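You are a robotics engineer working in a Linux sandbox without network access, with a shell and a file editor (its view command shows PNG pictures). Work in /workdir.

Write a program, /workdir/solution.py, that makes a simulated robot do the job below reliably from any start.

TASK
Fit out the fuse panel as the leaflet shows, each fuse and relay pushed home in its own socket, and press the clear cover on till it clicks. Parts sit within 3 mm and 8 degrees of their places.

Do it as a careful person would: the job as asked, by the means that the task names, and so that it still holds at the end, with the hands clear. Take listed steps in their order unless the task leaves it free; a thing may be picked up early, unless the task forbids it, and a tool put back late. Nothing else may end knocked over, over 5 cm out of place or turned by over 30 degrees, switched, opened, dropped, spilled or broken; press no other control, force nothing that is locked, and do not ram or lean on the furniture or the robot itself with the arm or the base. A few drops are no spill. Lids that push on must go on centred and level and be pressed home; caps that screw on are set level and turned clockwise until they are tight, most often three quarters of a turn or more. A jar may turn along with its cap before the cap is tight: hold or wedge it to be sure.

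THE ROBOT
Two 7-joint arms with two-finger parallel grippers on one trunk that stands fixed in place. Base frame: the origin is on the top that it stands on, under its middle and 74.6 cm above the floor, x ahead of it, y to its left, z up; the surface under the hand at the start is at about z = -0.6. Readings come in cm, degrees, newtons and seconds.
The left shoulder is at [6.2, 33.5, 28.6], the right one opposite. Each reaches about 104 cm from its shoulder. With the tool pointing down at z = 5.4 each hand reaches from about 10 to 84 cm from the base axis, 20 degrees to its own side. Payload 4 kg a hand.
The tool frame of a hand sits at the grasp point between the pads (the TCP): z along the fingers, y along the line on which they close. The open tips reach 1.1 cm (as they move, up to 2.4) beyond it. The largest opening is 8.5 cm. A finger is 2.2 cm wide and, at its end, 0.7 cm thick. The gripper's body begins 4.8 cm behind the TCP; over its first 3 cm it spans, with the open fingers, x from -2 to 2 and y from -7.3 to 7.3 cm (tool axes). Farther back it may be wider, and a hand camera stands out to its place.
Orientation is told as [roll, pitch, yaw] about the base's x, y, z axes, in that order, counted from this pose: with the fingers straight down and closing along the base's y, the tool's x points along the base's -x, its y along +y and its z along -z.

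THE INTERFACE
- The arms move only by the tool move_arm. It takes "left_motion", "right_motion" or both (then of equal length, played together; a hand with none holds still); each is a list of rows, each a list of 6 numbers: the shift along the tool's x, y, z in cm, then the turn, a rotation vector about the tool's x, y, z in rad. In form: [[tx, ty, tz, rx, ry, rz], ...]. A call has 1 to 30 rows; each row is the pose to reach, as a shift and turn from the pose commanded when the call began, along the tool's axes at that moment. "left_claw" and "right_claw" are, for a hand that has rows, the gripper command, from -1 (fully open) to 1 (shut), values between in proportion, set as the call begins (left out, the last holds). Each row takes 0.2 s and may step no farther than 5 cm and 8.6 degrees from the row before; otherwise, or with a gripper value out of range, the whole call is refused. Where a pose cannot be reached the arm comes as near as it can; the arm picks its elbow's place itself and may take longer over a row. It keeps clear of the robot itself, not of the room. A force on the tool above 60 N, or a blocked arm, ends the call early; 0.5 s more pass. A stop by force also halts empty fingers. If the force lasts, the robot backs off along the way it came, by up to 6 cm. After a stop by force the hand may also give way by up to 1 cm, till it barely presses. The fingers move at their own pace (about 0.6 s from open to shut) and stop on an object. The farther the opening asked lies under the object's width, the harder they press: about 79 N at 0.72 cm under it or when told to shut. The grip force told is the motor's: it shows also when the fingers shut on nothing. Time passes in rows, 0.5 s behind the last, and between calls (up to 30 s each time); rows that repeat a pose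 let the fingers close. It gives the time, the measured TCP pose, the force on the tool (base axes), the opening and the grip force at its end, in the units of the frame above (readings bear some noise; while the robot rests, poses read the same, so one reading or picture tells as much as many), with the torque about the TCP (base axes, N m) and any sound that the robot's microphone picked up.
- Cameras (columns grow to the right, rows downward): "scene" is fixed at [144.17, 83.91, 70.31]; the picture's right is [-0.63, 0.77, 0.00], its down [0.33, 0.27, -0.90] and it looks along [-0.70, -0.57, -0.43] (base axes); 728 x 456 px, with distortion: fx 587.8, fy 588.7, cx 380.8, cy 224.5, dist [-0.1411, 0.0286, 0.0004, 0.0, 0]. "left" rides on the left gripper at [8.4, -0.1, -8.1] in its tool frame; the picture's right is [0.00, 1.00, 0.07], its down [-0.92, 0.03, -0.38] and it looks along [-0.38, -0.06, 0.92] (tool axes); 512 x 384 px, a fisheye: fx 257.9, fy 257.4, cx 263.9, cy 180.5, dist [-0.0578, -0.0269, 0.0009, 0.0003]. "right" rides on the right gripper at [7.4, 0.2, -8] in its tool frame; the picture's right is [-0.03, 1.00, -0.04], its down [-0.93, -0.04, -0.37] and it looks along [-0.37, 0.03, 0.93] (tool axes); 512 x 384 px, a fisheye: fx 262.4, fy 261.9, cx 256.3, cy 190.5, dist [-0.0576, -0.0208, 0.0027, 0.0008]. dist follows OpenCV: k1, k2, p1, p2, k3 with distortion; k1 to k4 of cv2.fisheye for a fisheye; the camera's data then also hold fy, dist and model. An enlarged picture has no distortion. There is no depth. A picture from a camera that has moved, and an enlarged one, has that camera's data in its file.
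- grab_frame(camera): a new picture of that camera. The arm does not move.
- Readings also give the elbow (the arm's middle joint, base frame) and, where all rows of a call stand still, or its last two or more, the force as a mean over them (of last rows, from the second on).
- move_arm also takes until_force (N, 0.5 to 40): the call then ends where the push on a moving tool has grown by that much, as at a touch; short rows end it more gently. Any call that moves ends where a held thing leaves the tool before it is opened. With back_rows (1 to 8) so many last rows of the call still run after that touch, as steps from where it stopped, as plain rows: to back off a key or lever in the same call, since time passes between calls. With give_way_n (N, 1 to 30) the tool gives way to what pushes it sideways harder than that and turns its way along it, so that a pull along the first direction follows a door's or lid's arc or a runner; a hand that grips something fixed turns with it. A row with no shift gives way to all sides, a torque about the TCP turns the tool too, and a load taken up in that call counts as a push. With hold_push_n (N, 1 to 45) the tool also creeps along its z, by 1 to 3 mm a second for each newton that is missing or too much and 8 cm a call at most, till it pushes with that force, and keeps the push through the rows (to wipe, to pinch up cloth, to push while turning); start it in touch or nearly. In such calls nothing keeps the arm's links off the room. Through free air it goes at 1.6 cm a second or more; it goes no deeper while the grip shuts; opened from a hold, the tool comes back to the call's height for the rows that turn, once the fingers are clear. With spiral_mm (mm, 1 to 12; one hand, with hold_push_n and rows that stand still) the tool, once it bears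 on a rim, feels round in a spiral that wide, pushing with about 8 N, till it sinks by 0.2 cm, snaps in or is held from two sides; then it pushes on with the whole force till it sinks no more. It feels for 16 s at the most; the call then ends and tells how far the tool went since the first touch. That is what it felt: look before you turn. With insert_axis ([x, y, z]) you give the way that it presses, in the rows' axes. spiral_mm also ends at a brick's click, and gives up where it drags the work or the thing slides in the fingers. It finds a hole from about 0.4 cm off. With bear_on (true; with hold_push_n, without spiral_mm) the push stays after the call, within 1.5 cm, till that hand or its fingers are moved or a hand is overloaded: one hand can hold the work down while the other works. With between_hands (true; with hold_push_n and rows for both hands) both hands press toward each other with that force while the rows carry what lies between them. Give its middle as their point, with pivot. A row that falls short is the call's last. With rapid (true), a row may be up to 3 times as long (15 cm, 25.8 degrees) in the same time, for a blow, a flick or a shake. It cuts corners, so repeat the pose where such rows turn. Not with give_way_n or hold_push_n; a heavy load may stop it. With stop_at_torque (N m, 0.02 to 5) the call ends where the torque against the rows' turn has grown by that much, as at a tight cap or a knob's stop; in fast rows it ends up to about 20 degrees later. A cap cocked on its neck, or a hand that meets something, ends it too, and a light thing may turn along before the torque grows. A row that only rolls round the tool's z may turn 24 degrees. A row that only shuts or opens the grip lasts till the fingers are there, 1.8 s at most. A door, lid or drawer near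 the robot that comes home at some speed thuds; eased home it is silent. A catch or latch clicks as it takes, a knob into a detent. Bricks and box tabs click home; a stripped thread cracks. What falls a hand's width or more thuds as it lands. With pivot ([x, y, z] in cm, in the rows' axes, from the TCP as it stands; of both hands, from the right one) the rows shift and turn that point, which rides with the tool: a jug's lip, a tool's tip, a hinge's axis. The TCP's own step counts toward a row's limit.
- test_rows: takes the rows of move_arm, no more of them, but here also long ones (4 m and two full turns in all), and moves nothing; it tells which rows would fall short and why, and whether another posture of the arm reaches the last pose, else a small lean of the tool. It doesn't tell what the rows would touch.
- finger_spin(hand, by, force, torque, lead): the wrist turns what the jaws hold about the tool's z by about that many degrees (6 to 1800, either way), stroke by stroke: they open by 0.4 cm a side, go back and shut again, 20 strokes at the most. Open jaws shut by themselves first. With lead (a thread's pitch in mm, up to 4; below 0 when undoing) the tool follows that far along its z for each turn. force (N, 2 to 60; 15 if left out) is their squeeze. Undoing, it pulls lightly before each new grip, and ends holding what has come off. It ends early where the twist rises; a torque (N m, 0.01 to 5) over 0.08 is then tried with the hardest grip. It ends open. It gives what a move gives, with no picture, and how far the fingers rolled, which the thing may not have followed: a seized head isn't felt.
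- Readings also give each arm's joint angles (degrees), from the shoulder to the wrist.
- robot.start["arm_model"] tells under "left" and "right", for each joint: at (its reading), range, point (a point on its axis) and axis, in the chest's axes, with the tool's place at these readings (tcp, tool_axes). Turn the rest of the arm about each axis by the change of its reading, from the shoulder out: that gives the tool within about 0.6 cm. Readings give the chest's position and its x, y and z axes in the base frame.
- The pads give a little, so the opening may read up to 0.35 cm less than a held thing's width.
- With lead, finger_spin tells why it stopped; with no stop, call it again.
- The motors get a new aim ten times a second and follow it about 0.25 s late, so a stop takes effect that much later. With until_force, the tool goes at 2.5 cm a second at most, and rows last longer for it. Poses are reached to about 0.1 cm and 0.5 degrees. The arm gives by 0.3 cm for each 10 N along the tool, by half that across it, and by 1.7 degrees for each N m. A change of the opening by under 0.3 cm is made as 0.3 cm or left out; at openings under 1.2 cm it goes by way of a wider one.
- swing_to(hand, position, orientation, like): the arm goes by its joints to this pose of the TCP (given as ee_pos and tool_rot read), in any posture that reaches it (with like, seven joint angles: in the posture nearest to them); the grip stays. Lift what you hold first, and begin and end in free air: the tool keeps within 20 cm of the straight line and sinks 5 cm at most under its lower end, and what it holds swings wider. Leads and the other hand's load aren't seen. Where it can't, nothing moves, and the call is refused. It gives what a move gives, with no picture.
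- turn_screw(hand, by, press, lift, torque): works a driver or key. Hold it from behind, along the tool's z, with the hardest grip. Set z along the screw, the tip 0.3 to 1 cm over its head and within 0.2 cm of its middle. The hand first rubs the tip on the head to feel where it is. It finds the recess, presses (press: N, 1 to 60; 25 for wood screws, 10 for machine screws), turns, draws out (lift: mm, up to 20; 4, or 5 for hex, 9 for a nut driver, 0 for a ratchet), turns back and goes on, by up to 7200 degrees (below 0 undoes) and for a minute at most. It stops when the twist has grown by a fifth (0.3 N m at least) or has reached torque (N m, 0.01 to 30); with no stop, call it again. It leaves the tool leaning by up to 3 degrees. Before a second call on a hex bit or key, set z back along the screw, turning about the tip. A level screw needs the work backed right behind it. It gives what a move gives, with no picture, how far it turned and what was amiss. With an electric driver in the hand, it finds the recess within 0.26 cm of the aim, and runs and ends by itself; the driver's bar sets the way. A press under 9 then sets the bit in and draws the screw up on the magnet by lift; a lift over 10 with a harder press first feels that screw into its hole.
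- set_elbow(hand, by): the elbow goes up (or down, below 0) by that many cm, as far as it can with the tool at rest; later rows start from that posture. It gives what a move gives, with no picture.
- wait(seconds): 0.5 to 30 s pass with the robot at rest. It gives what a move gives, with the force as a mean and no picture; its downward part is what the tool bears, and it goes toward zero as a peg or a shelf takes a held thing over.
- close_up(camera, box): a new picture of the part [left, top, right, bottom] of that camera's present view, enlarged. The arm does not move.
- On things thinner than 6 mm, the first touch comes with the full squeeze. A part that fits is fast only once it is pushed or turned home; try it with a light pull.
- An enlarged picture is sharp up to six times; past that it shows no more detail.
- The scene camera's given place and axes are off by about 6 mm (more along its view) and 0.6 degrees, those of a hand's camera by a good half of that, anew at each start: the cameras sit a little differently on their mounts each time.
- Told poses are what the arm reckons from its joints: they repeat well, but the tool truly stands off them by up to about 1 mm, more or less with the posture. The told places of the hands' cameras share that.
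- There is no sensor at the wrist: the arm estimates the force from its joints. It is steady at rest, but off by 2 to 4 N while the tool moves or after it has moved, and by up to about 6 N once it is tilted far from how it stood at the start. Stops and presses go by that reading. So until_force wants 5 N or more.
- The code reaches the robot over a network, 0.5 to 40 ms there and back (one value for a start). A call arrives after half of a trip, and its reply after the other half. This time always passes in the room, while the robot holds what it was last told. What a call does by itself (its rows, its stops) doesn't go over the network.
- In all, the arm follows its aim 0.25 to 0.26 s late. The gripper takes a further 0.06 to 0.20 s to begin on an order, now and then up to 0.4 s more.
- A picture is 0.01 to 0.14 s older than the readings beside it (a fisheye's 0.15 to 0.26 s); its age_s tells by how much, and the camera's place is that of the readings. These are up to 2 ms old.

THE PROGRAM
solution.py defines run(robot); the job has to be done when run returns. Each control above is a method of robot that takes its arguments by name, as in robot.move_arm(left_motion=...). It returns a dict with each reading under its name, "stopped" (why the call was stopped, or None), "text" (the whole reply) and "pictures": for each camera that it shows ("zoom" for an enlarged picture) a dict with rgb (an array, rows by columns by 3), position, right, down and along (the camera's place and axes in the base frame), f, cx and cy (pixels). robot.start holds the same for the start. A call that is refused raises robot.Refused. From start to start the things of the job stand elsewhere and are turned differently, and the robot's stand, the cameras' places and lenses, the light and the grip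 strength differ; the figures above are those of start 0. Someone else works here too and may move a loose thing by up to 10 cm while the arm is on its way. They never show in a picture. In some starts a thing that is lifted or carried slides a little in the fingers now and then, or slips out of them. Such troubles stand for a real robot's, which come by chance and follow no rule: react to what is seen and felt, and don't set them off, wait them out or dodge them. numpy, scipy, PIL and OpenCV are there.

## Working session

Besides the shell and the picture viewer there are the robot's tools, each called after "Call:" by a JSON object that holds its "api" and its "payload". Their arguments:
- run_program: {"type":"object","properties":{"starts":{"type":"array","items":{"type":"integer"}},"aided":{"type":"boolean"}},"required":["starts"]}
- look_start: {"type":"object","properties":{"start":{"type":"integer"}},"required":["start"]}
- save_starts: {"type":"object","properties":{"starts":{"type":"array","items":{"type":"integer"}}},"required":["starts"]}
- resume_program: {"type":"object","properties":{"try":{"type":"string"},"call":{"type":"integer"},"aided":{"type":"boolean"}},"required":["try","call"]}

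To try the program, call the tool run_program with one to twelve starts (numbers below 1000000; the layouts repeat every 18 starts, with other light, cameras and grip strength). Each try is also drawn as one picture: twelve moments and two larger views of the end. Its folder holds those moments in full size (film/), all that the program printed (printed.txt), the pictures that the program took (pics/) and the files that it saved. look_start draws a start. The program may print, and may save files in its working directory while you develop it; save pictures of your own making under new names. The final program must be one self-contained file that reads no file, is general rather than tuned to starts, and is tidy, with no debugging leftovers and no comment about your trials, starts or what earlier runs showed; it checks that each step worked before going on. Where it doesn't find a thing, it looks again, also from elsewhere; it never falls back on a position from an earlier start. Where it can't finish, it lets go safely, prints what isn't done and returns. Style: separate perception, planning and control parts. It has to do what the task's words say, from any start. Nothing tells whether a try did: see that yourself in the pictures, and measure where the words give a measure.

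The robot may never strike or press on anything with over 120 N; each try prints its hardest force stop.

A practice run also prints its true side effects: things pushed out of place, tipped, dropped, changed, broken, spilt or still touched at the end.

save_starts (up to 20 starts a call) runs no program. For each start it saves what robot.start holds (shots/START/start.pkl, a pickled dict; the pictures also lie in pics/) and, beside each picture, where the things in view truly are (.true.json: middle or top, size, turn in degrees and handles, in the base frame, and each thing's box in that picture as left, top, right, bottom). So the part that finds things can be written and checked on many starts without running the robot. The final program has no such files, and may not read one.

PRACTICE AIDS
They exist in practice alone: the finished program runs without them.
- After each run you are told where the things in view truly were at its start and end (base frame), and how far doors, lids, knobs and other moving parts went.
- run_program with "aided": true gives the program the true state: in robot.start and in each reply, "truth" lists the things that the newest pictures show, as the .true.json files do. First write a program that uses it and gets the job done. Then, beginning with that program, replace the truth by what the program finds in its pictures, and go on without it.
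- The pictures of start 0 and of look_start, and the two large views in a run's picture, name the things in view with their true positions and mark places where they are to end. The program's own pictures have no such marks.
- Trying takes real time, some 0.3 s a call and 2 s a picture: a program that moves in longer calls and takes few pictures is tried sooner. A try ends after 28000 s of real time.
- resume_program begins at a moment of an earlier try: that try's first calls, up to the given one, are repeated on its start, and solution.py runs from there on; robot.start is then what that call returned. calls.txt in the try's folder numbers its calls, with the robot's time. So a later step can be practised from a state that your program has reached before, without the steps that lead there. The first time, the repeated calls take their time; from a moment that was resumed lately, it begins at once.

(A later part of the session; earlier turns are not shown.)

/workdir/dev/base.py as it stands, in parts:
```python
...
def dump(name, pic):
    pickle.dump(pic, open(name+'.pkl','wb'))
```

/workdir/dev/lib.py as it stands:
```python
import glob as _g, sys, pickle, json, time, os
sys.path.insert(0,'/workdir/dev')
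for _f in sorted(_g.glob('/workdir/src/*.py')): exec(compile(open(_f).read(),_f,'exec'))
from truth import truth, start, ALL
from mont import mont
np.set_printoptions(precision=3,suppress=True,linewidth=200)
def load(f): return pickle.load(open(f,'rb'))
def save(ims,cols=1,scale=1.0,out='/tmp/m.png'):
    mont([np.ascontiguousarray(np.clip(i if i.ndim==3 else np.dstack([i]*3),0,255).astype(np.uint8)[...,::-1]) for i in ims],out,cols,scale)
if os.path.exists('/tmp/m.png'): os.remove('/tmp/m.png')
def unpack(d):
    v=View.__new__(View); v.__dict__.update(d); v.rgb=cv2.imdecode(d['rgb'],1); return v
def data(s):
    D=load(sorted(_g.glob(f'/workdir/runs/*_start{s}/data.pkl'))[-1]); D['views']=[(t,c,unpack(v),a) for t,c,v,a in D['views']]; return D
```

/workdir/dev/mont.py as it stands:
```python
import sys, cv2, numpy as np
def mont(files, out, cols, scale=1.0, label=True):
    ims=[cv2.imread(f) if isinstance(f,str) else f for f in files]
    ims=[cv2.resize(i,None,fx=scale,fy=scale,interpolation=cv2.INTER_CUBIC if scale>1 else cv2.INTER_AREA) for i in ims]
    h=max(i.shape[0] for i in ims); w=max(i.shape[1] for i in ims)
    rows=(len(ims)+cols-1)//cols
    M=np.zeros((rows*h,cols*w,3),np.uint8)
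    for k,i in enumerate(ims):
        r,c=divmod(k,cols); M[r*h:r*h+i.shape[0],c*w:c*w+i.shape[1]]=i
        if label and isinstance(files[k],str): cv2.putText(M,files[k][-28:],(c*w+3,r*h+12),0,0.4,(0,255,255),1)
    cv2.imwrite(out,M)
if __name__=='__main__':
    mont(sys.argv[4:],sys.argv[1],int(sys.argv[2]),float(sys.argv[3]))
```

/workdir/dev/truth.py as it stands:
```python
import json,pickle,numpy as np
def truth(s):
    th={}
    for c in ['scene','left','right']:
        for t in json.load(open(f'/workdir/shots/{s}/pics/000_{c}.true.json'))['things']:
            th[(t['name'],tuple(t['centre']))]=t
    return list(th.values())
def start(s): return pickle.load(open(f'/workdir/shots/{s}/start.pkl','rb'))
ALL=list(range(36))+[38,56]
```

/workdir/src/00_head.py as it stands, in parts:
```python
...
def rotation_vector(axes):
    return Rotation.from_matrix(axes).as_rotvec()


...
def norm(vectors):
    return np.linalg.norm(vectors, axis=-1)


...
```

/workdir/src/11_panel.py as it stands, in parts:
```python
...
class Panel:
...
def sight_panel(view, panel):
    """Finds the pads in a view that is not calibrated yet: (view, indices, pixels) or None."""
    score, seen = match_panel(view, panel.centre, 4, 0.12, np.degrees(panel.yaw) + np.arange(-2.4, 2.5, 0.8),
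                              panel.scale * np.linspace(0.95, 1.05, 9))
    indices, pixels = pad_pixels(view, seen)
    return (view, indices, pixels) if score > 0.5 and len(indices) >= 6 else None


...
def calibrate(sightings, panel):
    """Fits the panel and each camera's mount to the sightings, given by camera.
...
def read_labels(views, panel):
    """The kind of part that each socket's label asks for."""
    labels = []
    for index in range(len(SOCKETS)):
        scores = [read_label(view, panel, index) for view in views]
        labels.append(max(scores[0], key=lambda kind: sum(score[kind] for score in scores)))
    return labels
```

View /tmp/m.png

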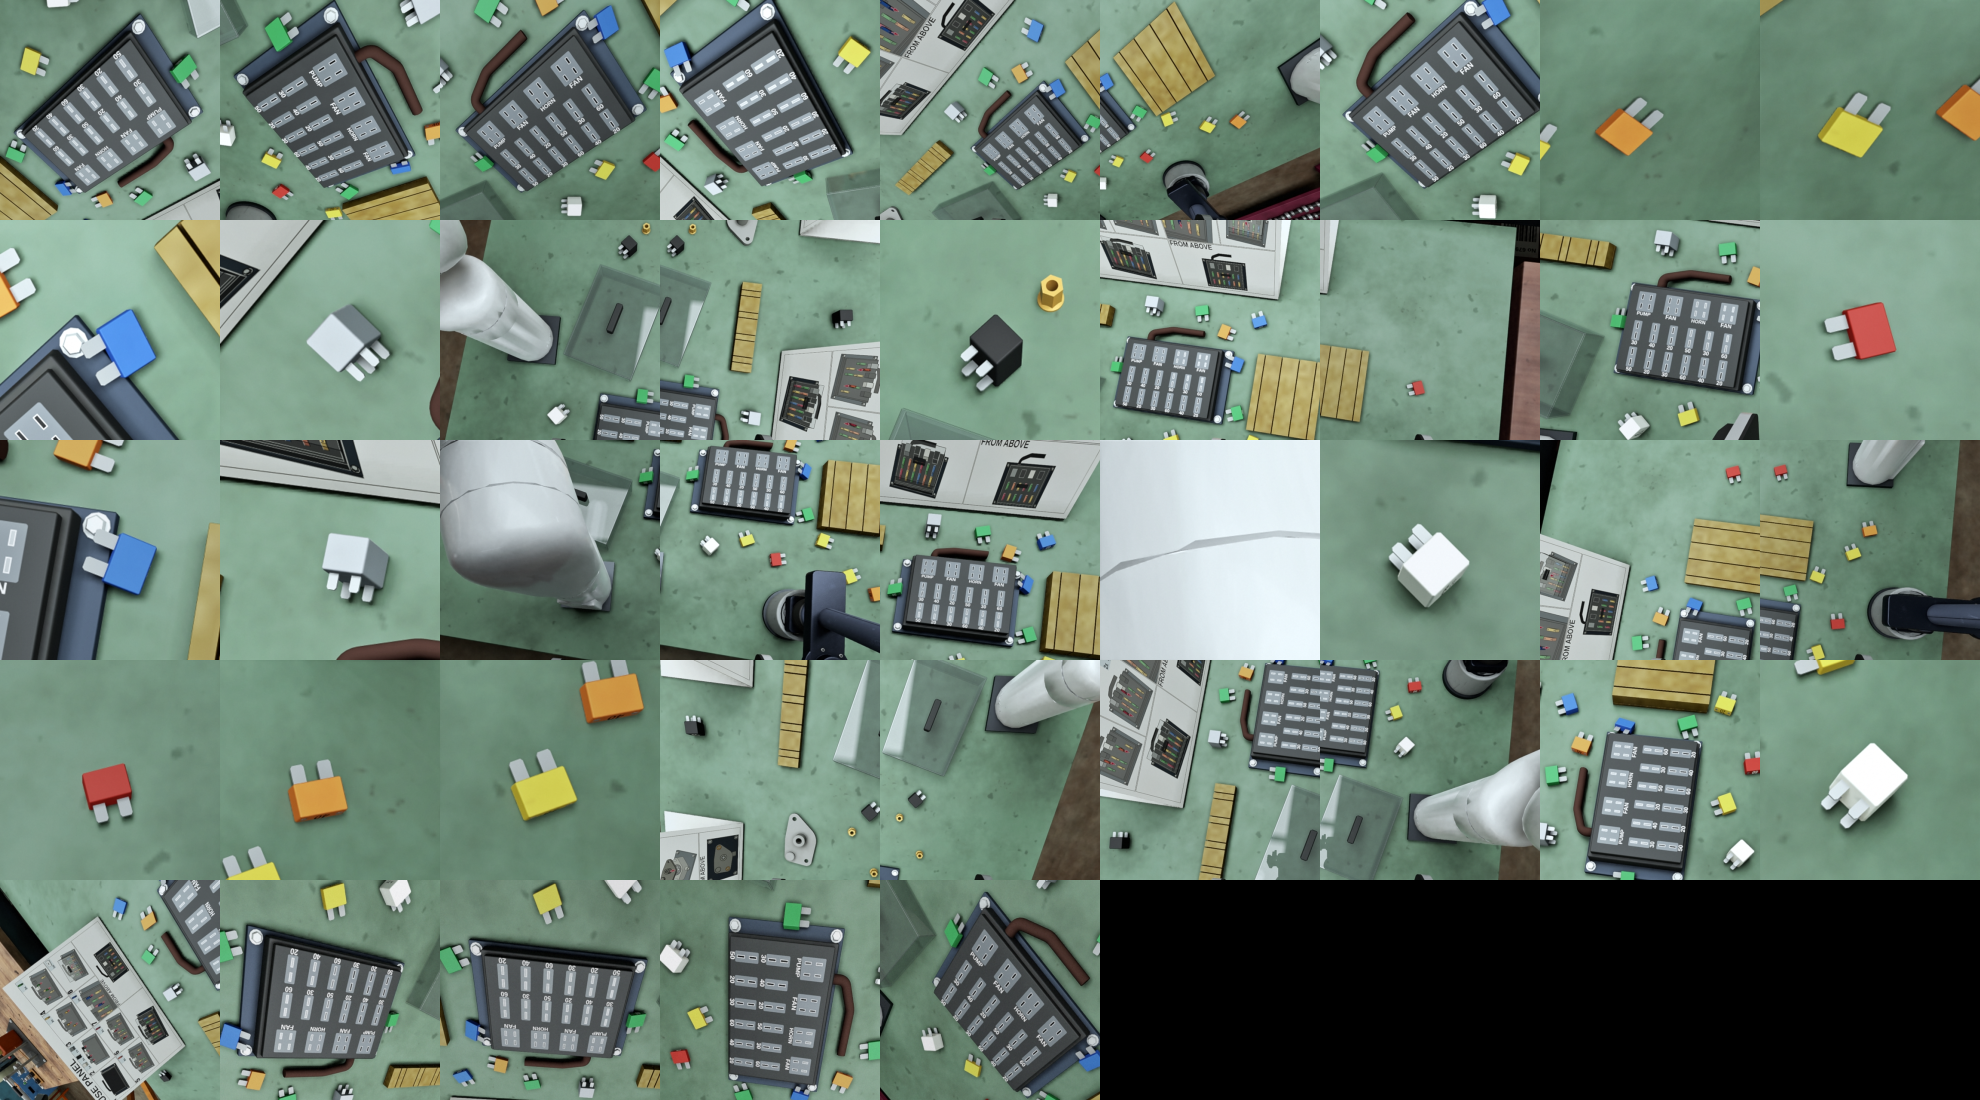

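Call:
{"api": "run_program", "payload": {"starts": [18,1,20,3,4,6,7,8,27,10,15,16], "aided": true}}

```text
start 18: the program ran to its end; ended at 105 s after 82 calls; force stops 0; side effects: none; picture: runs/013_start18/film.png
truly, at the start (base frame, cm): fifty amp blade fuse middle [41.0, -7.0, 0.4], turned 175.0 degrees; twenty amp blade fuse middle [46.9, -16.7, -0.2], turned 38.0 degrees; thirty amp blade fuse middle [34.1, -12.1, -0.2], turned 167.0 degrees; sixty amp blade fuse middle [38.8, 23.2, -0.2], turned 137.0 degrees; forty amp blade fuse middle [58.9, 12.5, -0.2], turned 127.0 degrees; twenty amp blade fuse middle [16.0, 8.4, -0.2], turned -143.0 degrees; thirty amp blade fuse middle [17.1, -1.4, -0.2], turned -173.0 degrees; forty amp blade fuse middle [40.5, -16.8, -0.2], turned 6.0 degrees; twenty amp blade fuse middle [20.2, -9.7, -0.2], turned 76.0 degrees; fifty amp blade fuse middle [25.8, -20.5, -0.2], turned -54.0 degrees; thirty amp blade fuse middle [11.6, 0.5, -0.2], turned -28.0 degrees; sixty amp blade fuse middle [39.6, 15.6, -0.2], turned -105.0 degrees; pump relay middle [57.7, -17.6, 0.5], turned 36.0 degrees; fan relay middle [80.4, -24.5, 0.5], turned -41.0 degrees; horn relay middle [52.5, -10.2, 1.1], turned -94.0 degrees; fan relay middle [65.9, -19.9, 0.5], turned 150.0 degrees
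truly, at the end (base frame, cm): fifty amp blade fuse middle [41.0, -7.0, 0.4], turned 175.0 degrees; twenty amp blade fuse middle [46.9, -16.7, -0.2], turned 38.0 degrees; thirty amp blade fuse middle [34.1, -12.1, -0.2], turned 167.0 degrees; sixty amp blade fuse middle [38.8, 23.2, -0.2], turned 137.0 degrees; forty amp blade fuse middle [58.9, 12.5, -0.2], turned 127.0 degrees; twenty amp blade fuse middle [16.0, 8.4, -0.2], turned -143.0 degrees; thirty amp blade fuse middle [17.1, -1.4, -0.2], turned -173.0 degrees; forty amp blade fuse middle [40.5, -16.8, -0.2], turned 6.0 degrees; twenty amp blade fuse middle [20.2, -9.7, -0.2], turned 76.0 degrees; fifty amp blade fuse middle [25.8, -20.5, -0.2], turned -54.0 degrees; thirty amp blade fuse middle [11.6, 0.5, -0.2], turned -28.0 degrees; sixty amp blade fuse middle [39.6, 15.6, -0.2], turned -105.0 degrees; pump relay middle [57.7, -17.6, 0.5], turned 36.0 degrees; fan relay middle [80.4, -24.5, 0.5], turned -41.0 degrees; horn relay middle [52.5, -10.2, 1.1], turned -94.0 degrees; fan relay middle [65.9, -19.9, 0.5], turned 150.0 degrees
seen [  3  52 194 116  36   7]
left 104.8

start 1: the program ran to its end; ended at 93 s after 78 calls; force stops 0; side effects: none; picture: runs/013_start1/film.png
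truly, at the start (base frame, cm): fifty amp blade fuse middle [64.5, 60.5, -0.3], turned 138.0 degrees; twenty amp blade fuse middle [66.1, 27.7, -0.1], turned -66.0 degrees; thirty amp blade fuse middle [62.1, 15.0, -0.3], turned -80.0 degrees; sixty amp blade fuse middle [57.2, 46.8, -0.3], turned -12.0 degrees; forty amp blade fuse middle [51.3, 45.4, -0.3], turned 50.0 degrees; twenty amp blade fuse middle [72.2, 61.0, -0.3], turned 42.0 degrees; thirty amp blade fuse middle [37.8, 35.7, -0.3], turned 47.0 degrees; forty amp blade fuse middle [84.1, 54.0, -0.3], turned -2.0 degrees; twenty amp blade fuse middle [43.1, 21.7, 0.4], turned -139.0 degrees; fifty amp blade fuse middle [62.2, 54.4, -0.3], turned 17.0 degrees; thirty amp blade fuse middle [51.5, 12.0, -0.3], turned -85.0 degrees; sixty amp blade fuse middle [46.2, 42.5, -0.3], turned -5.0 degrees; pump relay middle [20.2, 3.6, 0.4], turned -141.0 degrees; fan relay middle [31.3, 30.9, 0.4], turned -33.0 degrees; horn relay middle [12.1, 23.1, 0.4], turned -148.0 degrees; fan relay middle [19.4, 24.2, 0.4], turned -95.0 degrees
truly, at the end (base frame, cm): fifty amp blade fuse middle [64.5, 60.5, -0.3], turned 138.0 degrees; twenty amp blade fuse middle [66.1, 27.7, -0.1], turned -66.0 degrees; thirty amp blade fuse middle [62.1, 15.0, -0.3], turned -80.0 degrees; sixty amp blade fuse middle [57.2, 46.8, -0.3], turned -12.0 degrees; forty amp blade fuse middle [51.3, 45.4, -0.3], turned 50.0 degrees; twenty amp blade fuse middle [72.2, 61.0, -0.3], turned 42.0 degrees; thirty amp blade fuse middle [37.8, 35.7, -0.3], turned 47.0 degrees; forty amp blade fuse middle [84.1, 54.0, -0.3], turned -2.0 degrees; twenty amp blade fuse middle [43.1, 21.7, 0.4], turned -139.0 degrees; fifty amp blade fuse middle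 [62.2, 54.4, -0.3], turned 17.0 degrees; thirty amp blade fuse middle [51.5, 12.0, -0.3], turned -85.0 degrees; sixty amp blade fuse middle [46.2, 42.5, -0.3], turned -5.0 degrees; pump relay middle [20.2, 3.6, 0.4], turned -141.0 degrees; fan relay middle [31.3, 30.9, 0.4], turned -33.0 degrees; horn relay middle [12.1, 23.1, 0.4], turned -148.0 degrees; fan relay middle [19.4, 24.2, 0.4], turned -95.0 degrees
seen [  7  99 119 124  59]
left 93.4

start 20: the program ran to its end; ended at 100 s after 82 calls; force stops 0; side effects: none; picture: runs/013_start20/film.png
truly, at the start (base frame, cm): fifty amp blade fuse middle [70.4, 62.8, -0.5], turned 111.0 degrees; twenty amp blade fuse middle [94.8, 48.0, -0.5], turned 109.0 degrees; thirty amp blade fuse middle [49.3, 43.2, -0.5], turned -37.0 degrees; sixty amp blade fuse middle [72.7, 19.2, -0.5], turned 128.0 degrees; forty amp blade fuse middle [60.6, 46.5, -0.5], turned 85.0 degrees; twenty amp blade fuse middle [86.6, 27.0, -0.5], turned -10.0 degrees; thirty amp blade fuse middle [89.6, 36.0, -0.5], turned -54.0 degrees; forty amp blade fuse middle [81.3, 62.9, -0.5], turned -171.0 degrees; twenty amp blade fuse middle [71.6, 55.9, -0.5], turned 52.0 degrees; fifty amp blade fuse middle [76.5, 33.8, 0.2], turned 38.0 degrees; thirty amp blade fuse middle [90.6, 55.7, -0.5], turned 34.0 degrees; sixty amp blade fuse middle [97.9, 32.4, -0.5], turned -160.0 degrees; pump relay middle [43.0, 25.6, 0.3], turned 166.0 degrees; fan relay middle [20.6, 29.9, 0.3], turned -139.0 degrees; horn relay middle [67.6, 22.9, 0.4], turned -87.0 degrees; fan relay middle [29.2, 12.4, 0.3], turned -147.0 degrees
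truly, at the end (base frame, cm): fifty amp blade fuse middle [70.4, 62.8, -0.5], turned 111.0 degrees; twenty amp blade fuse middle [94.8, 48.0, -0.5], turned 109.0 degrees; thirty amp blade fuse middle [49.3, 43.2, -0.5], turned -37.0 degrees; sixty amp blade fuse middle [72.7, 19.2, -0.5], turned 128.0 degrees; forty amp blade fuse middle [60.6, 46.5, -0.5], turned 85.0 degrees; twenty amp blade fuse middle [86.6, 27.0, -0.5], turned -10.0 degrees; thirty amp blade fuse middle [89.6, 36.0, -0.5], turned -54.0 degrees; forty amp blade fuse middle [81.3, 62.9, -0.5], turned -171.0 degrees; twenty amp blade fuse middle [71.6, 55.9, -0.5], turned 52.0 degrees; fifty amp blade fuse middle [76.5, 33.8, 0.2], turned 38.0 degrees; thirty amp blade fuse middle [90.6, 55.7, -0.5], turned 34.0 degrees; sixty amp blade fuse middle [97.9, 32.4, -0.5], turned -160.0 degrees; pump relay middle [43.0, 25.6, 0.3], turned 166.0 degrees; fan relay middle [20.6, 29.9, 0.3], turned -139.0 degrees; horn relay middle [67.6, 22.9, 0.4], turned -87.0 degrees; fan relay middle [29.2, 12.4, 0.3], turned -147.0 degrees
seen [  3  86 142 145  32]
left 99.6

start 3: the program ran to its end; ended at 107 s after 81 calls; force stops 0; side effects: none; picture: runs/013_start3/film.png
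truly, at the start (base frame, cm): fifty amp blade fuse middle [11.1, -16.2, -0.4], turned -134.0 degrees; twenty amp blade fuse middle [30.1, -11.4, -0.4], turned 104.0 degrees; thirty amp blade fuse middle [34.6, -7.2, 0.2], turned -143.0 degrees; sixty amp blade fuse middle [16.7, 15.6, -0.4], turned 128.0 degrees; forty amp blade fuse middle [39.9, 14.8, -0.4], turned 17.0 degrees; twenty amp blade fuse middle [33.4, 27.3, -0.4], turned -112.0 degrees; thirty amp blade fuse middle [9.7, -9.4, -0.4], turned -59.0 degrees; forty amp blade fuse middle [33.4, 14.0, -0.4], turned -94.0 degrees; twenty amp blade fuse middle [8.1, 10.3, -0.4], turned 130.0 degrees; fifty amp blade fuse middle [14.9, -10.0, -0.4], turned 100.0 degrees; thirty amp blade fuse middle [21.1, -15.1, -0.4], turned 14.0 degrees; sixty amp blade fuse middle [45.0, -14.0, -0.4], turned -144.0 degrees; pump relay middle [65.0, 3.6, 0.3], turned 125.0 degrees; fan relay middle [73.4, -25.4, 0.3], turned 87.0 degrees; horn relay middle [80.3, 2.5, 0.3], turned 172.0 degrees; fan relay middle [73.6, -19.3, 0.3], turned 168.0 degrees
truly, at the end (base frame, cm): fifty amp blade fuse middle [11.1, -16.2, -0.4], turned -134.0 degrees; twenty amp blade fuse middle [30.1, -11.4, -0.4], turned 104.0 degrees; thirty amp blade fuse middle [34.6, -7.2, 0.2], turned -143.0 degrees; sixty amp blade fuse middle [16.7, 15.6, -0.4], turned 128.0 degrees; forty amp blade fuse middle [39.9, 14.8, -0.4], turned 17.0 degrees; twenty amp blade fuse middle [33.4, 27.3, -0.4], turned -112.0 degrees; thirty amp blade fuse middle [9.7, -9.4, -0.4], turned -59.0 degrees; forty amp blade fuse middle [33.4, 14.0, -0.4], turned -94.0 degrees; twenty amp blade fuse middle [8.1, 10.3, -0.4], turned 130.0 degrees; fifty amp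 blade fuse middle [14.9, -10.0, -0.4], turned 100.0 degrees; thirty amp blade fuse middle [21.1, -15.1, -0.4], turned 14.0 degrees; sixty amp blade fuse middle [45.0, -14.0, -0.4], turned -144.0 degrees; pump relay middle [65.0, 3.6, 0.3], turned 125.0 degrees; fan relay middle [73.4, -25.4, 0.3], turned 87.0 degrees; horn relay middle [80.3, 2.5, 0.3], turned 172.0 degrees; fan relay middle [73.6, -19.3, 0.3], turned 168.0 degrees
seen [ 19  77 138 141  33]
left 106.7

start 4: the program ran to its end; ended at 96 s after 81 calls; force stops 0; side effects: none; picture: runs/013_start4/film.png
truly, at the start (base frame, cm): fifty amp blade fuse middle [67.6, 29.6, 0.2], turned -134.0 degrees; twenty amp blade fuse middle [62.4, 60.3, 0.2], turned 53.0 degrees; thirty amp blade fuse middle [64.5, 16.2, 0.2], turned 70.0 degrees; sixty amp blade fuse middle [83.8, 32.1, 0.2], turned 139.0 degrees; forty amp blade fuse middle [67.5, 65.7, 0.2], turned 0.0 degrees; twenty amp blade fuse middle [74.0, 70.1, 0.2], turned -124.0 degrees; thirty amp blade fuse middle [59.8, 53.0, 0.2], turned 170.0 degrees; forty amp blade fuse middle [66.5, 42.5, 0.2], turned 130.0 degrees; twenty amp blade fuse middle [54.4, 55.0, 0.2], turned 75.0 degrees; fifty amp blade fuse middle [67.4, 22.1, 0.2], turned -40.0 degrees; thirty amp blade fuse middle [58.2, 21.2, 0.2], turned 4.0 degrees; sixty amp blade fuse middle [87.3, 46.1, 0.2], turned -8.0 degrees; pump relay middle [18.3, 27.2, 0.9], turned 168.0 degrees; fan relay middle [39.0, 36.2, 0.9], turned -136.0 degrees; horn relay middle [51.4, 47.7, 0.9], turned -24.0 degrees; fan relay middle [44.7, 45.1, 0.9], turned -64.0 degrees
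truly, at the end (base frame, cm): fifty amp blade fuse middle [67.6, 29.6, 0.2], turned -134.0 degrees; twenty amp blade fuse middle [62.4, 60.3, 0.2], turned 53.0 degrees; thirty amp blade fuse middle [64.5, 16.2, 0.2], turned 70.0 degrees; sixty amp blade fuse middle [83.8, 32.1, 0.2], turned 139.0 degrees; forty amp blade fuse middle [67.5, 65.7, 0.2], turned 0.0 degrees; twenty amp blade fuse middle [74.0, 70.1, 0.2], turned -124.0 degrees; thirty amp blade fuse middle [59.8, 53.0, 0.2], turned 170.0 degrees; forty amp blade fuse middle [66.5, 42.5, 0.2], turned 130.0 degrees; twenty amp blade fuse middle [54.4, 55.0, 0.2], turned 75.0 degrees; fifty amp blade fuse middle [67.4, 22.1, 0.2], turned -40.0 degrees; thirty amp blade fuse middle [58.2, 21.2, 0.2], turned 4.0 degrees; sixty amp blade fuse middle [87.3, 46.1, 0.2], turned -8.0 degrees; pump relay middle [18.3, 27.2, 0.9], turned 168.0 degrees; fan relay middle [39.0, 36.2, 0.9], turned -136.0 degrees; horn relay middle [51.4, 47.7, 0.9], turned -24.0 degrees; fan relay middle [44.7, 45.1, 0.9], turned -64.0 degrees
seen [ 33  58 114 118  83   2]
left 96.1

start 6: the program ran to its end; ended at 99 s after 84 calls; force stops 0; side effects: none; picture: runs/013_start6/film.png
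truly, at the start (base frame, cm): fifty amp blade fuse middle [69.8, 23.1, -0.1], turned 72.0 degrees; twenty amp blade fuse middle [69.7, 59.1, -0.1], turned -116.0 degrees; thirty amp blade fuse middle [56.7, 54.9, -0.1], turned 80.0 degrees; sixty amp blade fuse middle [64.8, 56.4, -0.1], turned -54.0 degrees; forty amp blade fuse middle [72.1, 70.1, -0.1], turned -25.0 degrees; twenty amp blade fuse middle [45.3, 32.7, 0.1], turned -130.0 degrees; thirty amp blade fuse middle [82.4, 62.0, -0.1], turned 9.0 degrees; forty amp blade fuse middle [91.8, 60.2, -0.1], turned -117.0 degrees; twenty amp blade fuse middle [63.4, 21.3, -0.1], turned -81.0 degrees; fifty amp blade fuse middle [76.6, 32.2, -0.1], turned 153.0 degrees; thirty amp blade fuse middle [67.0, 49.1, -0.1], turned -64.0 degrees; sixty amp blade fuse middle [68.6, 46.6, -0.1], turned -154.0 degrees; pump relay middle [51.0, 49.3, 0.6], turned -179.0 degrees; fan relay middle [16.5, 32.5, 0.6], turned -67.0 degrees; horn relay middle [17.8, 24.1, 0.6], turned -113.0 degrees; fan relay middle [20.8, 36.5, 0.6], turned -167.0 degrees
truly, at the end (base frame, cm): fifty amp blade fuse middle [69.8, 23.1, -0.1], turned 72.0 degrees; twenty amp blade fuse middle [69.7, 59.1, -0.1], turned -116.0 degrees; thirty amp blade fuse middle [56.7, 54.9, -0.1], turned 80.0 degrees; sixty amp blade fuse middle [64.8, 56.4, -0.1], turned -54.0 degrees; forty amp blade fuse middle [72.1, 70.1, -0.1], turned -25.0 degrees; twenty amp blade fuse middle [45.3, 32.7, 0.1], turned -130.0 degrees; thirty amp blade fuse middle [82.4, 62.0, -0.1], turned 9.0 degrees; forty amp blade fuse middle [91.8, 60.2, -0.1], turned -117.0 degrees; twenty amp blade fuse middle [63.4, 21.3, -0.1], turned -81.0 degrees; fifty amp blade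 fuse middle [76.6, 32.2, -0.1], turned 153.0 degrees; thirty amp blade fuse middle [67.0, 49.1, -0.1], turned -64.0 degrees; sixty amp blade fuse middle [68.6, 46.6, -0.1], turned -154.0 degrees; pump relay middle [51.0, 49.3, 0.6], turned -179.0 degrees; fan relay middle [16.5, 32.5, 0.6], turned -67.0 degrees; horn relay middle [17.8, 24.1, 0.6], turned -113.0 degrees; fan relay middle [20.8, 36.5, 0.6], turned -167.0 degrees
seen [  7  81 140 139  39   2]
left 98.6

start 7: the program ran to its end; ended at 108 s after 82 calls; force stops 0; side effects: none; picture: runs/013_start7/film.png
truly, at the start (base frame, cm): fifty amp blade fuse middle [39.3, 10.9, -0.5], turned -27.0 degrees; twenty amp blade fuse middle [64.0, 13.1, -0.5], turned -10.0 degrees; thirty amp blade fuse middle [21.2, 14.9, -0.5], turned -145.0 degrees; sixty amp blade fuse middle [20.5, -14.1, -0.5], turned -141.0 degrees; forty amp blade fuse middle [36.2, -13.5, -0.5], turned 23.0 degrees; twenty amp blade fuse middle [51.8, 12.6, -0.5], turned 131.0 degrees; thirty amp blade fuse middle [27.7, -9.4, -0.5], turned 62.0 degrees; forty amp blade fuse middle [39.4, -6.2, -0.3], turned -168.0 degrees; twenty amp blade fuse middle [28.3, 16.7, -0.5], turned -8.0 degrees; fifty amp blade fuse middle [17.5, 8.0, -0.5], turned 149.0 degrees; thirty amp blade fuse middle [11.5, -7.1, -0.5], turned -179.0 degrees; sixty amp blade fuse middle [43.3, -15.4, -0.5], turned 115.0 degrees; pump relay middle [75.6, -20.3, 0.2], turned 4.0 degrees; fan relay middle [63.6, -16.6, 0.2], turned 120.0 degrees; horn relay middle [50.3, -15.4, 0.2], turned 86.0 degrees; fan relay middle [69.1, -6.5, 0.2], turned -162.0 degrees
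truly, at the end (base frame, cm): fifty amp blade fuse middle [39.3, 10.9, -0.5], turned -27.0 degrees; twenty amp blade fuse middle [64.0, 13.1, -0.5], turned -10.0 degrees; thirty amp blade fuse middle [21.2, 14.9, -0.5], turned -145.0 degrees; sixty amp blade fuse middle [20.5, -14.1, -0.5], turned -141.0 degrees; forty amp blade fuse middle [36.2, -13.5, -0.5], turned 23.0 degrees; twenty amp blade fuse middle [51.8, 12.6, -0.5], turned 131.0 degrees; thirty amp blade fuse middle [27.7, -9.4, -0.5], turned 62.0 degrees; forty amp blade fuse middle [39.4, -6.2, -0.3], turned -168.0 degrees; twenty amp blade fuse middle [28.3, 16.7, -0.5], turned -8.0 degrees; fifty amp blade fuse middle [17.5, 8.0, -0.5], turned 149.0 degrees; thirty amp blade fuse middle [11.5, -7.1, -0.5], turned -179.0 degrees; sixty amp blade fuse middle [43.3, -15.4, -0.5], turned 115.0 degrees; pump relay middle [75.6, -20.3, 0.2], turned 4.0 degrees; fan relay middle [63.6, -16.6, 0.2], turned 120.0 degrees; horn relay middle [50.3, -15.4, 0.2], turned 86.0 degrees; fan relay middle [69.1, -6.5, 0.2], turned -162.0 degrees
seen [  5  50 191 119  37   6]
left 107.5

start 8: the program ran to its end; ended at 105 s after 83 calls; force stops 0; side effects: none; picture: runs/013_start8/film.png
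truly, at the start (base frame, cm): fifty amp blade fuse middle [46.5, 22.1, 0.0], turned 108.0 degrees; twenty amp blade fuse middle [16.5, -13.1, 0.0], turned 3.0 degrees; thirty amp blade fuse middle [43.9, 15.4, 0.0], turned 26.0 degrees; sixty amp blade fuse middle [9.8, -2.0, 0.0], turned -43.0 degrees; forty amp blade fuse middle [20.8, 16.9, 0.0], turned 62.0 degrees; twenty amp blade fuse middle [27.8, -7.6, 0.0], turned 4.0 degrees; thirty amp blade fuse middle [35.5, 0.0, 0.4], turned -175.0 degrees; forty amp blade fuse middle [51.0, 14.2, 0.0], turned -39.0 degrees; twenty amp blade fuse middle [56.1, 20.8, 0.0], turned 67.0 degrees; fifty amp blade fuse middle [31.4, -13.6, 0.0], turned -67.0 degrees; thirty amp blade fuse middle [10.3, 5.6, 0.0], turned -104.0 degrees; sixty amp blade fuse middle [33.1, 20.4, 0.0], turned 130.0 degrees; pump relay middle [39.7, -9.1, 0.7], turned 41.0 degrees; fan relay middle [59.4, -6.6, 0.7], turned 22.0 degrees; horn relay middle [72.2, -14.3, 0.7], turned -144.0 degrees; fan relay middle [62.6, 7.8, 0.7], turned -110.0 degrees
truly, at the end (base frame, cm): fifty amp blade fuse middle [46.5, 22.1, 0.0], turned 108.0 degrees; twenty amp blade fuse middle [16.5, -13.1, 0.0], turned 3.0 degrees; thirty amp blade fuse middle [43.9, 15.4, 0.0], turned 26.0 degrees; sixty amp blade fuse middle [9.8, -2.0, 0.0], turned -43.0 degrees; forty amp blade fuse middle [20.8, 16.9, 0.0], turned 62.0 degrees; twenty amp blade fuse middle [27.8, -7.6, 0.0], turned 4.0 degrees; thirty amp blade fuse middle [35.5, 0.0, 0.4], turned -175.0 degrees; forty amp blade fuse middle [51.0, 14.2, 0.0], turned -39.0 degrees; twenty amp blade fuse middle [56.1, 20.8, 0.0], turned 67.0 degrees; fifty amp blade fuse middle [31.4, -13.6, 0.0],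 turned -67.0 degrees; thirty amp blade fuse middle [10.3, 5.6, 0.0], turned -104.0 degrees; sixty amp blade fuse middle [33.1, 20.4, 0.0], turned 130.0 degrees; pump relay middle [39.7, -9.1, 0.7], turned 41.0 degrees; fan relay middle [59.4, -6.6, 0.7], turned 22.0 degrees; horn relay middle [72.2, -14.3, 0.7], turned -144.0 degrees; fan relay middle [62.6, 7.8, 0.7], turned -110.0 degrees
seen [ 20  44 154 141  36  13]
left 105.3

start 27: the program ran to its end; ended at 110 s after 85 calls; force stops 0; side effects: none; picture: runs/013_start27/film.png
truly, at the start (base frame, cm): fifty amp blade fuse middle [10.4, -14.4, -0.2], turned 139.0 degrees; twenty amp blade fuse middle [35.5, 13.3, 0.8], turned -7.0 degrees; thirty amp blade fuse middle [13.2, -20.4, -0.2], turned -2.0 degrees; sixty amp blade fuse middle [38.2, -7.8, -0.2], turned 9.0 degrees; forty amp blade fuse middle [30.0, -22.2, -0.2], turned 55.0 degrees; twenty amp blade fuse middle [10.6, 0.6, -0.2], turned 143.0 degrees; thirty amp blade fuse middle [40.9, 27.3, -0.2], turned -100.0 degrees; forty amp blade fuse middle [42.8, 12.8, -0.2], turned 97.0 degrees; twenty amp blade fuse middle [15.9, 27.2, -0.2], turned -118.0 degrees; fifty amp blade fuse middle [33.6, 4.1, 0.0], turned -50.0 degrees; thirty amp blade fuse middle [19.8, 4.9, -0.2], turned -92.0 degrees; sixty amp blade fuse middle [11.4, 11.5, -0.2], turned -42.0 degrees; pump relay middle [41.1, 3.3, 0.5], turned -47.0 degrees; fan relay middle [57.3, 43.0, 0.5], turned 95.0 degrees; horn relay middle [31.1, 30.2, 0.9], turned 88.0 degrees; fan relay middle [48.8, 44.5, 0.5], turned 104.0 degrees
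truly, at the end (base frame, cm): fifty amp blade fuse middle [10.4, -14.4, -0.2], turned 139.0 degrees; twenty amp blade fuse middle [35.5, 13.3, 0.8], turned -7.0 degrees; thirty amp blade fuse middle [13.2, -20.4, -0.2], turned -2.0 degrees; sixty amp blade fuse middle [38.2, -7.8, -0.2], turned 9.0 degrees; forty amp blade fuse middle [30.0, -22.2, -0.2], turned 55.0 degrees; twenty amp blade fuse middle [10.6, 0.6, -0.2], turned 143.0 degrees; thirty amp blade fuse middle [40.9, 27.3, -0.2], turned -100.0 degrees; forty amp blade fuse middle [42.8, 12.8, -0.2], turned 97.0 degrees; twenty amp blade fuse middle [15.9, 27.2, -0.2], turned -118.0 degrees; fifty amp blade fuse middle [33.6, 4.1, 0.0], turned -50.0 degrees; thirty amp blade fuse middle [19.8, 4.9, -0.2], turned -92.0 degrees; sixty amp blade fuse middle [11.4, 11.5, -0.2], turned -42.0 degrees; pump relay middle [41.1, 3.3, 0.5], turned -47.0 degrees; fan relay middle [57.3, 43.0, 0.5], turned 95.0 degrees; horn relay middle [31.1, 30.2, 0.9], turned 88.0 degrees; fan relay middle [48.8, 44.5, 0.5], turned 104.0 degrees
seen [ 27  78 153 108  38   4]
left 110.3

start 10: the program ran to its end; ended at 99 s after 77 calls; force stops 0; side effects: none; picture: runs/013_start10/film.png
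truly, at the start (base frame, cm): fifty amp blade fuse middle [62.7, 64.2, -0.5], turned -85.0 degrees; twenty amp blade fuse middle [81.4, 53.4, -0.5], turned 50.0 degrees; thirty amp blade fuse middle [58.8, 16.6, -0.5], turned 157.0 degrees; sixty amp blade fuse middle [55.7, 47.3, -0.5], turned -93.0 degrees; forty amp blade fuse middle [79.9, 62.1, -0.5], turned 36.0 degrees; twenty amp blade fuse middle [67.9, 40.7, -0.5], turned 46.0 degrees; thirty amp blade fuse middle [91.9, 27.0, -0.5], turned -170.0 degrees; forty amp blade fuse middle [88.5, 33.1, -0.5], turned -74.0 degrees; twenty amp blade fuse middle [83.4, 27.0, -0.5], turned -175.0 degrees; fifty amp blade fuse middle [59.4, 52.2, -0.5], turned -22.0 degrees; thirty amp blade fuse middle [70.1, 21.1, -0.5], turned 123.0 degrees; sixty amp blade fuse middle [37.1, 36.5, -0.5], turned -75.0 degrees; pump relay middle [14.7, 23.2, 0.2], turned 9.0 degrees; fan relay middle [42.8, 39.9, 0.2], turned 148.0 degrees; horn relay middle [64.6, 13.6, 0.2], turned 47.0 degrees; fan relay middle [50.9, 21.1, 1.0], turned -142.0 degrees
truly, at the end (base frame, cm): fifty amp blade fuse middle [62.7, 64.2, -0.5], turned -85.0 degrees; twenty amp blade fuse middle [81.4, 53.4, -0.5], turned 50.0 degrees; thirty amp blade fuse middle [58.8, 16.6, -0.5], turned 157.0 degrees; sixty amp blade fuse middle [55.7, 47.3, -0.5], turned -93.0 degrees; forty amp blade fuse middle [79.9, 62.1, -0.5], turned 36.0 degrees; twenty amp blade fuse middle [67.9, 40.7, -0.5], turned 46.0 degrees; thirty amp blade fuse middle [91.9, 27.0, -0.5], turned -170.0 degrees; forty amp blade fuse middle [88.5, 33.1, -0.5], turned -74.0 degrees; twenty amp blade fuse middle [83.4, 27.0, -0.5], turned -175.0 degrees; fifty amp blade fuse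 middle [59.4, 52.2, -0.5], turned -22.0 degrees; thirty amp blade fuse middle [70.1, 21.1, -0.5], turned 123.0 degrees; sixty amp blade fuse middle [37.1, 36.5, -0.5], turned -75.0 degrees; pump relay middle [14.7, 23.2, 0.2], turned 9.0 degrees; fan relay middle [42.8, 39.9, 0.2], turned 148.0 degrees; horn relay middle [64.6, 13.6, 0.2], turned 47.0 degrees; fan relay middle [50.9, 21.1, 1.0], turned -142.0 degrees
seen [ 14  90 129 114  48  13]
left 98.9

start 15: the program ran to its end; ended at 111 s after 84 calls; force stops 0; side effects: none; picture: runs/013_start15/film.png
truly, at the start (base frame, cm): fifty amp blade fuse middle [24.7, -17.4, -0.5], turned -161.0 degrees; twenty amp blade fuse middle [16.2, -16.5, -0.5], turned 121.0 degrees; thirty amp blade fuse middle [39.1, -16.0, -0.5], turned -3.0 degrees; sixty amp blade fuse middle [32.1, -14.0, -0.5], turned -80.0 degrees; forty amp blade fuse middle [47.5, 14.6, -0.5], turned 156.0 degrees; twenty amp blade fuse middle [54.9, 10.5, -0.5], turned 44.0 degrees; thirty amp blade fuse middle [38.8, -0.9, 0.3], turned -3.0 degrees; forty amp blade fuse middle [25.7, -10.8, -0.5], turned 100.0 degrees; twenty amp blade fuse middle [33.1, 5.4, 1.3], turned 175.0 degrees; fifty amp blade fuse middle [24.4, 13.5, -0.5], turned -170.0 degrees; thirty amp blade fuse middle [14.6, 2.7, -0.5], turned -131.0 degrees; sixty amp blade fuse middle [47.9, 21.4, -0.5], turned -139.0 degrees; pump relay middle [49.0, -16.6, 0.3], turned 104.0 degrees; fan relay middle [78.4, -31.2, 0.3], turned -92.0 degrees; horn relay middle [63.2, 12.9, 0.3], turned 112.0 degrees; fan relay middle [67.8, -7.3, 0.3], turned 145.0 degrees
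truly, at the end (base frame, cm): fifty amp blade fuse middle [24.7, -17.4, -0.5], turned -161.0 degrees; twenty amp blade fuse middle [16.2, -16.5, -0.5], turned 121.0 degrees; thirty amp blade fuse middle [39.1, -16.0, -0.5], turned -3.0 degrees; sixty amp blade fuse middle [32.1, -14.0, -0.5], turned -80.0 degrees; forty amp blade fuse middle [47.5, 14.6, -0.5], turned 156.0 degrees; twenty amp blade fuse middle [54.9, 10.5, -0.5], turned 44.0 degrees; thirty amp blade fuse middle [38.8, -0.9, 0.3], turned -3.0 degrees; forty amp blade fuse middle [25.7, -10.8, -0.5], turned 100.0 degrees; twenty amp blade fuse middle [33.1, 5.4, 1.3], turned 175.0 degrees; fifty amp blade fuse middle [24.4, 13.5, -0.5], turned -170.0 degrees; thirty amp blade fuse middle [14.6, 2.7, -0.5], turned -131.0 degrees; sixty amp blade fuse middle [47.9, 21.4, -0.5], turned -139.0 degrees; pump relay middle [49.0, -16.6, 0.3], turned 104.0 degrees; fan relay middle [78.4, -31.2, 0.3], turned -92.0 degrees; horn relay middle [63.2, 12.9, 0.3], turned 112.0 degrees; fan relay middle [67.8, -7.3, 0.3], turned 145.0 degrees
seen [ 14  78 116 154  38   7   1]
left 110.8

start 16: the program ran to its end; ended at 100 s after 84 calls; force stops 0; side effects: none; picture: runs/013_start16/film.png
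truly, at the start (base frame, cm): fifty amp blade fuse middle [54.0, 8.5, 0.0], turned -80.0 degrees; twenty amp blade fuse middle [22.1, -9.9, 0.0], turned -100.0 degrees; thirty amp blade fuse middle [40.0, -6.2, 0.0], turned -169.0 degrees; sixty amp blade fuse middle [24.8, 16.8, 0.0], turned -123.0 degrees; forty amp blade fuse middle [29.6, -23.1, 0.0], turned 16.0 degrees; twenty amp blade fuse middle [33.6, -17.8, 0.0], turned -26.0 degrees; thirty amp blade fuse middle [50.7, -13.5, 0.6], turned 84.0 degrees; forty amp blade fuse middle [46.1, -19.5, 0.0], turned -100.0 degrees; twenty amp blade fuse middle [64.1, -18.9, 0.0], turned -176.0 degrees; fifty amp blade fuse middle [21.2, -21.1, 0.0], turned 104.0 degrees; thirty amp blade fuse middle [38.4, 15.1, 0.0], turned 30.0 degrees; sixty amp blade fuse middle [57.6, -22.1, 0.0], turned 151.0 degrees; pump relay middle [60.9, 4.8, 0.7], turned -65.0 degrees; fan relay middle [67.6, -5.1, 1.2], turned -6.0 degrees; horn relay middle [74.5, -2.0, 0.7], turned -67.0 degrees; fan relay middle [80.7, -6.4, 0.7], turned 124.0 degrees
truly, at the end (base frame, cm): fifty amp blade fuse middle [54.0, 8.5, 0.0], turned -80.0 degrees; twenty amp blade fuse middle [22.1, -9.9, 0.0], turned -100.0 degrees; thirty amp blade fuse middle [40.0, -6.2, 0.0], turned -169.0 degrees; sixty amp blade fuse middle [24.8, 16.8, 0.0], turned -123.0 degrees; forty amp blade fuse middle [29.6, -23.1, 0.0], turned 16.0 degrees; twenty amp blade fuse middle [33.6, -17.8, 0.0], turned -26.0 degrees; thirty amp blade fuse middle [50.7, -13.5, 0.6], turned 84.0 degrees; forty amp blade fuse middle [46.1, -19.5, 0.0], turned -100.0 degrees; twenty amp blade fuse middle [64.1, -18.9, 0.0], turned -176.0 degrees; fifty amp blade fuse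 middle [21.2, -21.1, 0.0], turned 104.0 degrees; thirty amp blade fuse middle [38.4, 15.1, 0.0], turned 30.0 degrees; sixty amp blade fuse middle [57.6, -22.1, 0.0], turned 151.0 degrees; pump relay middle [60.9, 4.8, 0.7], turned -65.0 degrees; fan relay middle [67.6, -5.1, 1.2], turned -6.0 degrees; horn relay middle [74.5, -2.0, 0.7], turned -67.0 degrees; fan relay middle [80.7, -6.4, 0.7], turned 124.0 degrees
seen [ 16  62 166 115  30  18   1]
left 99.8
```

```bash
cd /workdir
cat > dev/t7.py <<'E'
from lib import *
for s in map(int,sys.argv[1:]):
    D=data(s); p0=Panel(*D['panel']); t0=time.time()
    S=[(t,c,sight_panel(v,p0)) for t,c,v,a in D['views'] if t in('cal','off')]
    T=truth(s); b=np.median([t['foot_top_z'][0] for t in T]); out=[]
    for tags,cams in ((('cal','off'),('left',)),(('cal','off'),('left','right'))):
        p,m,e=calibrate({k:[x for t,c,x in S if c==k and x and t in tags] for k in cams},p0); out.append(f'{p.centre[:2].round(2)} s {p.scale:.3f} db {p.bench-b:.2f}')
    for t,c,v,a in D['views']: v.mount=m[c]
    lab={' '.join(read_labels([x[0]],p)).replace(' A','') for t,c,x in S if x and len(x[1])==16}
    print(s,sum(x is None for t,c,x in S),*out,round(np.degrees(norm(rotation_vector(e[:,:3,:3]))).max(),2),lab-{'50 20 30 60 40 20 30 40 20 50 30 60 pump fan horn fan'})
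    pickle.dump(((p.centre,p.yaw,p.scale),m),open(f'/workdir/dev/cal_{s}.pkl','wb'))
E
cat >> dev/lib.py <<'E'
SETS=[18,1,20,3,4,5,6,7,8,27,10,15,16]
def caldata(s):
    D=data(s); p,m=load(f'/workdir/dev/cal_{s}.pkl')
    for t,c,v,a in D['views']: v.mount=m[c]; v.arms=a; v.tag=t
    return Panel(*p),[x[2] for x in D['views']]
E
python dev/t7.py 18 1 20 3 4 5 6 7 8 27 10 15 16
```

```text
18 0 [53.72 -1.64] s 0.964 db 0.00 [53.73 -1.66] s 0.964 db -0.03 0.06 {'50 20 30 60 40 20 30 40 20 50 30 40 pump fan horn fan'}
1 0 [52.75 27.91] s 0.928 db 0.00 [52.75 27.91] s 0.927 db 0.05 0.06 {'50 20 30 40 40 40 30 40 20 50 30 40 pump fan horn fan', '50 20 30 60 40 20 30 40 20 50 30 60 pump fan fan fan'}
20 0 [62.49 31.58] s 0.975 db 0.03 [62.48 31.59] s 0.975 db 0.08 0.04 {'50 20 30 60 40 20 30 40 20 50 30 40 pump fan horn fan', '50 20 40 20 40 20 30 40 20 50 30 60 pump fan horn fan', '50 20 20 60 40 20 30 40 20 50 30 60 pump fan horn fan', '50 20 30 20 40 20 30 40 20 50 30 60 pump fan fan fan', '50 20 30 60 40 20 30 40 20 50 30 60 pump fan fan fan'}
3 0 [46.53  1.27] s 0.959 db -0.06 [46.51  1.26] s 0.960 db -0.06 0.06 {'50 20 30 60 40 20 30 40 20 50 30 60 fan fan horn fan', '50 20 30 60 40 20 30 40 20 50 30 60 pump fan fan fan', '50 20 30 60 40 20 30 40 20 50 30 40 pump fan horn fan'}
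4 0 [54.88 33.79] s 0.991 db 0.11 [54.87 33.8 ] s 0.991 db 0.12 0.03 {'50 20 30 60 40 20 30 40 20 50 30 60 fan fan horn fan', '50 20 30 60 40 20 30 40 20 50 30 60 pump fan fan fan'}
5 0 [28.31 10.93] s 0.952 db 0.11 [28.33 10.93] s 0.952 db 0.10 0.07 {'50 20 30 60 40 20 30 40 20 50 30 60 fan fan fan fan', '50 20 30 50 40 20 30 40 20 50 30 60 fan fan fan fan', '50 20 30 60 40 20 30 40 20 50 30 60 pump fan fan fan', '50 20 30 50 40 20 30 40 20 50 30 50 fan fan fan fan'}
6 0 [59.33 35.2 ] s 0.934 db 0.01 [59.36 35.19] s 0.935 db 0.00 0.07 {'50 20 30 60 40 20 30 40 20 50 30 40 pump fan horn fan', '50 20 30 40 40 20 30 40 20 50 30 40 pump fan horn fan', '50 20 30 60 40 20 30 40 20 50 30 40 pump fan fan fan', '50 20 30 60 40 20 30 40 20 50 30 60 fan fan fan fan', '50 20 30 60 40 20 30 40 20 50 30 60 pump fan fan fan'}
7 0 [52.36 -0.66] s 0.935 db 0.01 [52.35 -0.68] s 0.935 db -0.02 0.07 {'50 20 30 40 40 20 30 40 20 50 30 60 pump fan horn fan', '50 20 30 60 40 20 30 40 20 50 30 60 pump fan fan fan'}
8 0 [47.49  4.6 ] s 0.926 db -0.09 [47.45  4.7 ] s 0.926 db 0.00 0.06 {'50 40 40 50 40 20 30 40 20 50 30 50 fan fan fan fan', '50 20 30 60 40 20 30 40 20 50 30 60 pump fan fan fan', '50 20 30 50 40 20 30 40 20 50 30 50 fan fan fan fan', '50 20 30 40 40 20 30 40 20 50 30 40 pump fan fan fan'}
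27 0 [27.32 17.65] s 0.965 db 0.05 [27.29 17.64] s 0.965 db 0.06 0.15 {'50 20 30 60 40 20 30 40 20 50 30 60 fan fan fan fan', '50 20 30 60 40 20 30 40 20 50 30 60 pump fan fan fan', '50 20 30 50 40 20 30 40 20 50 30 50 fan fan fan fan', '50 20 30 40 40 40 30 40 20 50 30 40 fan fan fan fan'}
10 0 [56.64 32.22] s 0.964 db 0.02 [56.63 32.22] s 0.964 db 0.08 0.08 {'50 20 30 60 40 20 30 40 20 50 30 60 fan fan horn fan', '50 20 30 60 40 20 30 40 20 50 30 60 pump fan fan fan', '50 20 40 40 40 20 30 40 20 50 30 40 pump fan horn fan'}
15 0 [50.85 -1.73] s 0.980 db 0.08 [50.91 -1.76] s 0.979 db 0.03 0.08 {'50 20 30 60 40 20 30 40 20 50 30 60 fan fan horn fan', '50 20 30 60 40 20 30 40 20 50 30 60 pump fan fan fan', '50 20 30 50 40 20 30 40 20 50 30 50 fan fan fan fan'}
16 0 [55.28 -5.42] s 0.927 db 0.04 [55.25 -5.38] s 0.928 db 0.09 0.11 {'50 20 30 60 40 20 30 40 20 50 30 60 fan fan fan fan', '50 20 30 60 40 20 30 40 20 50 30 60 pump fan fan fan', '50 20 30 60 50 60 30 40 20 50 30 60 pump fan fan fan', '50 20 30 60 40 20 30 40 20 50 30 50 fan fan fan fan'}
```

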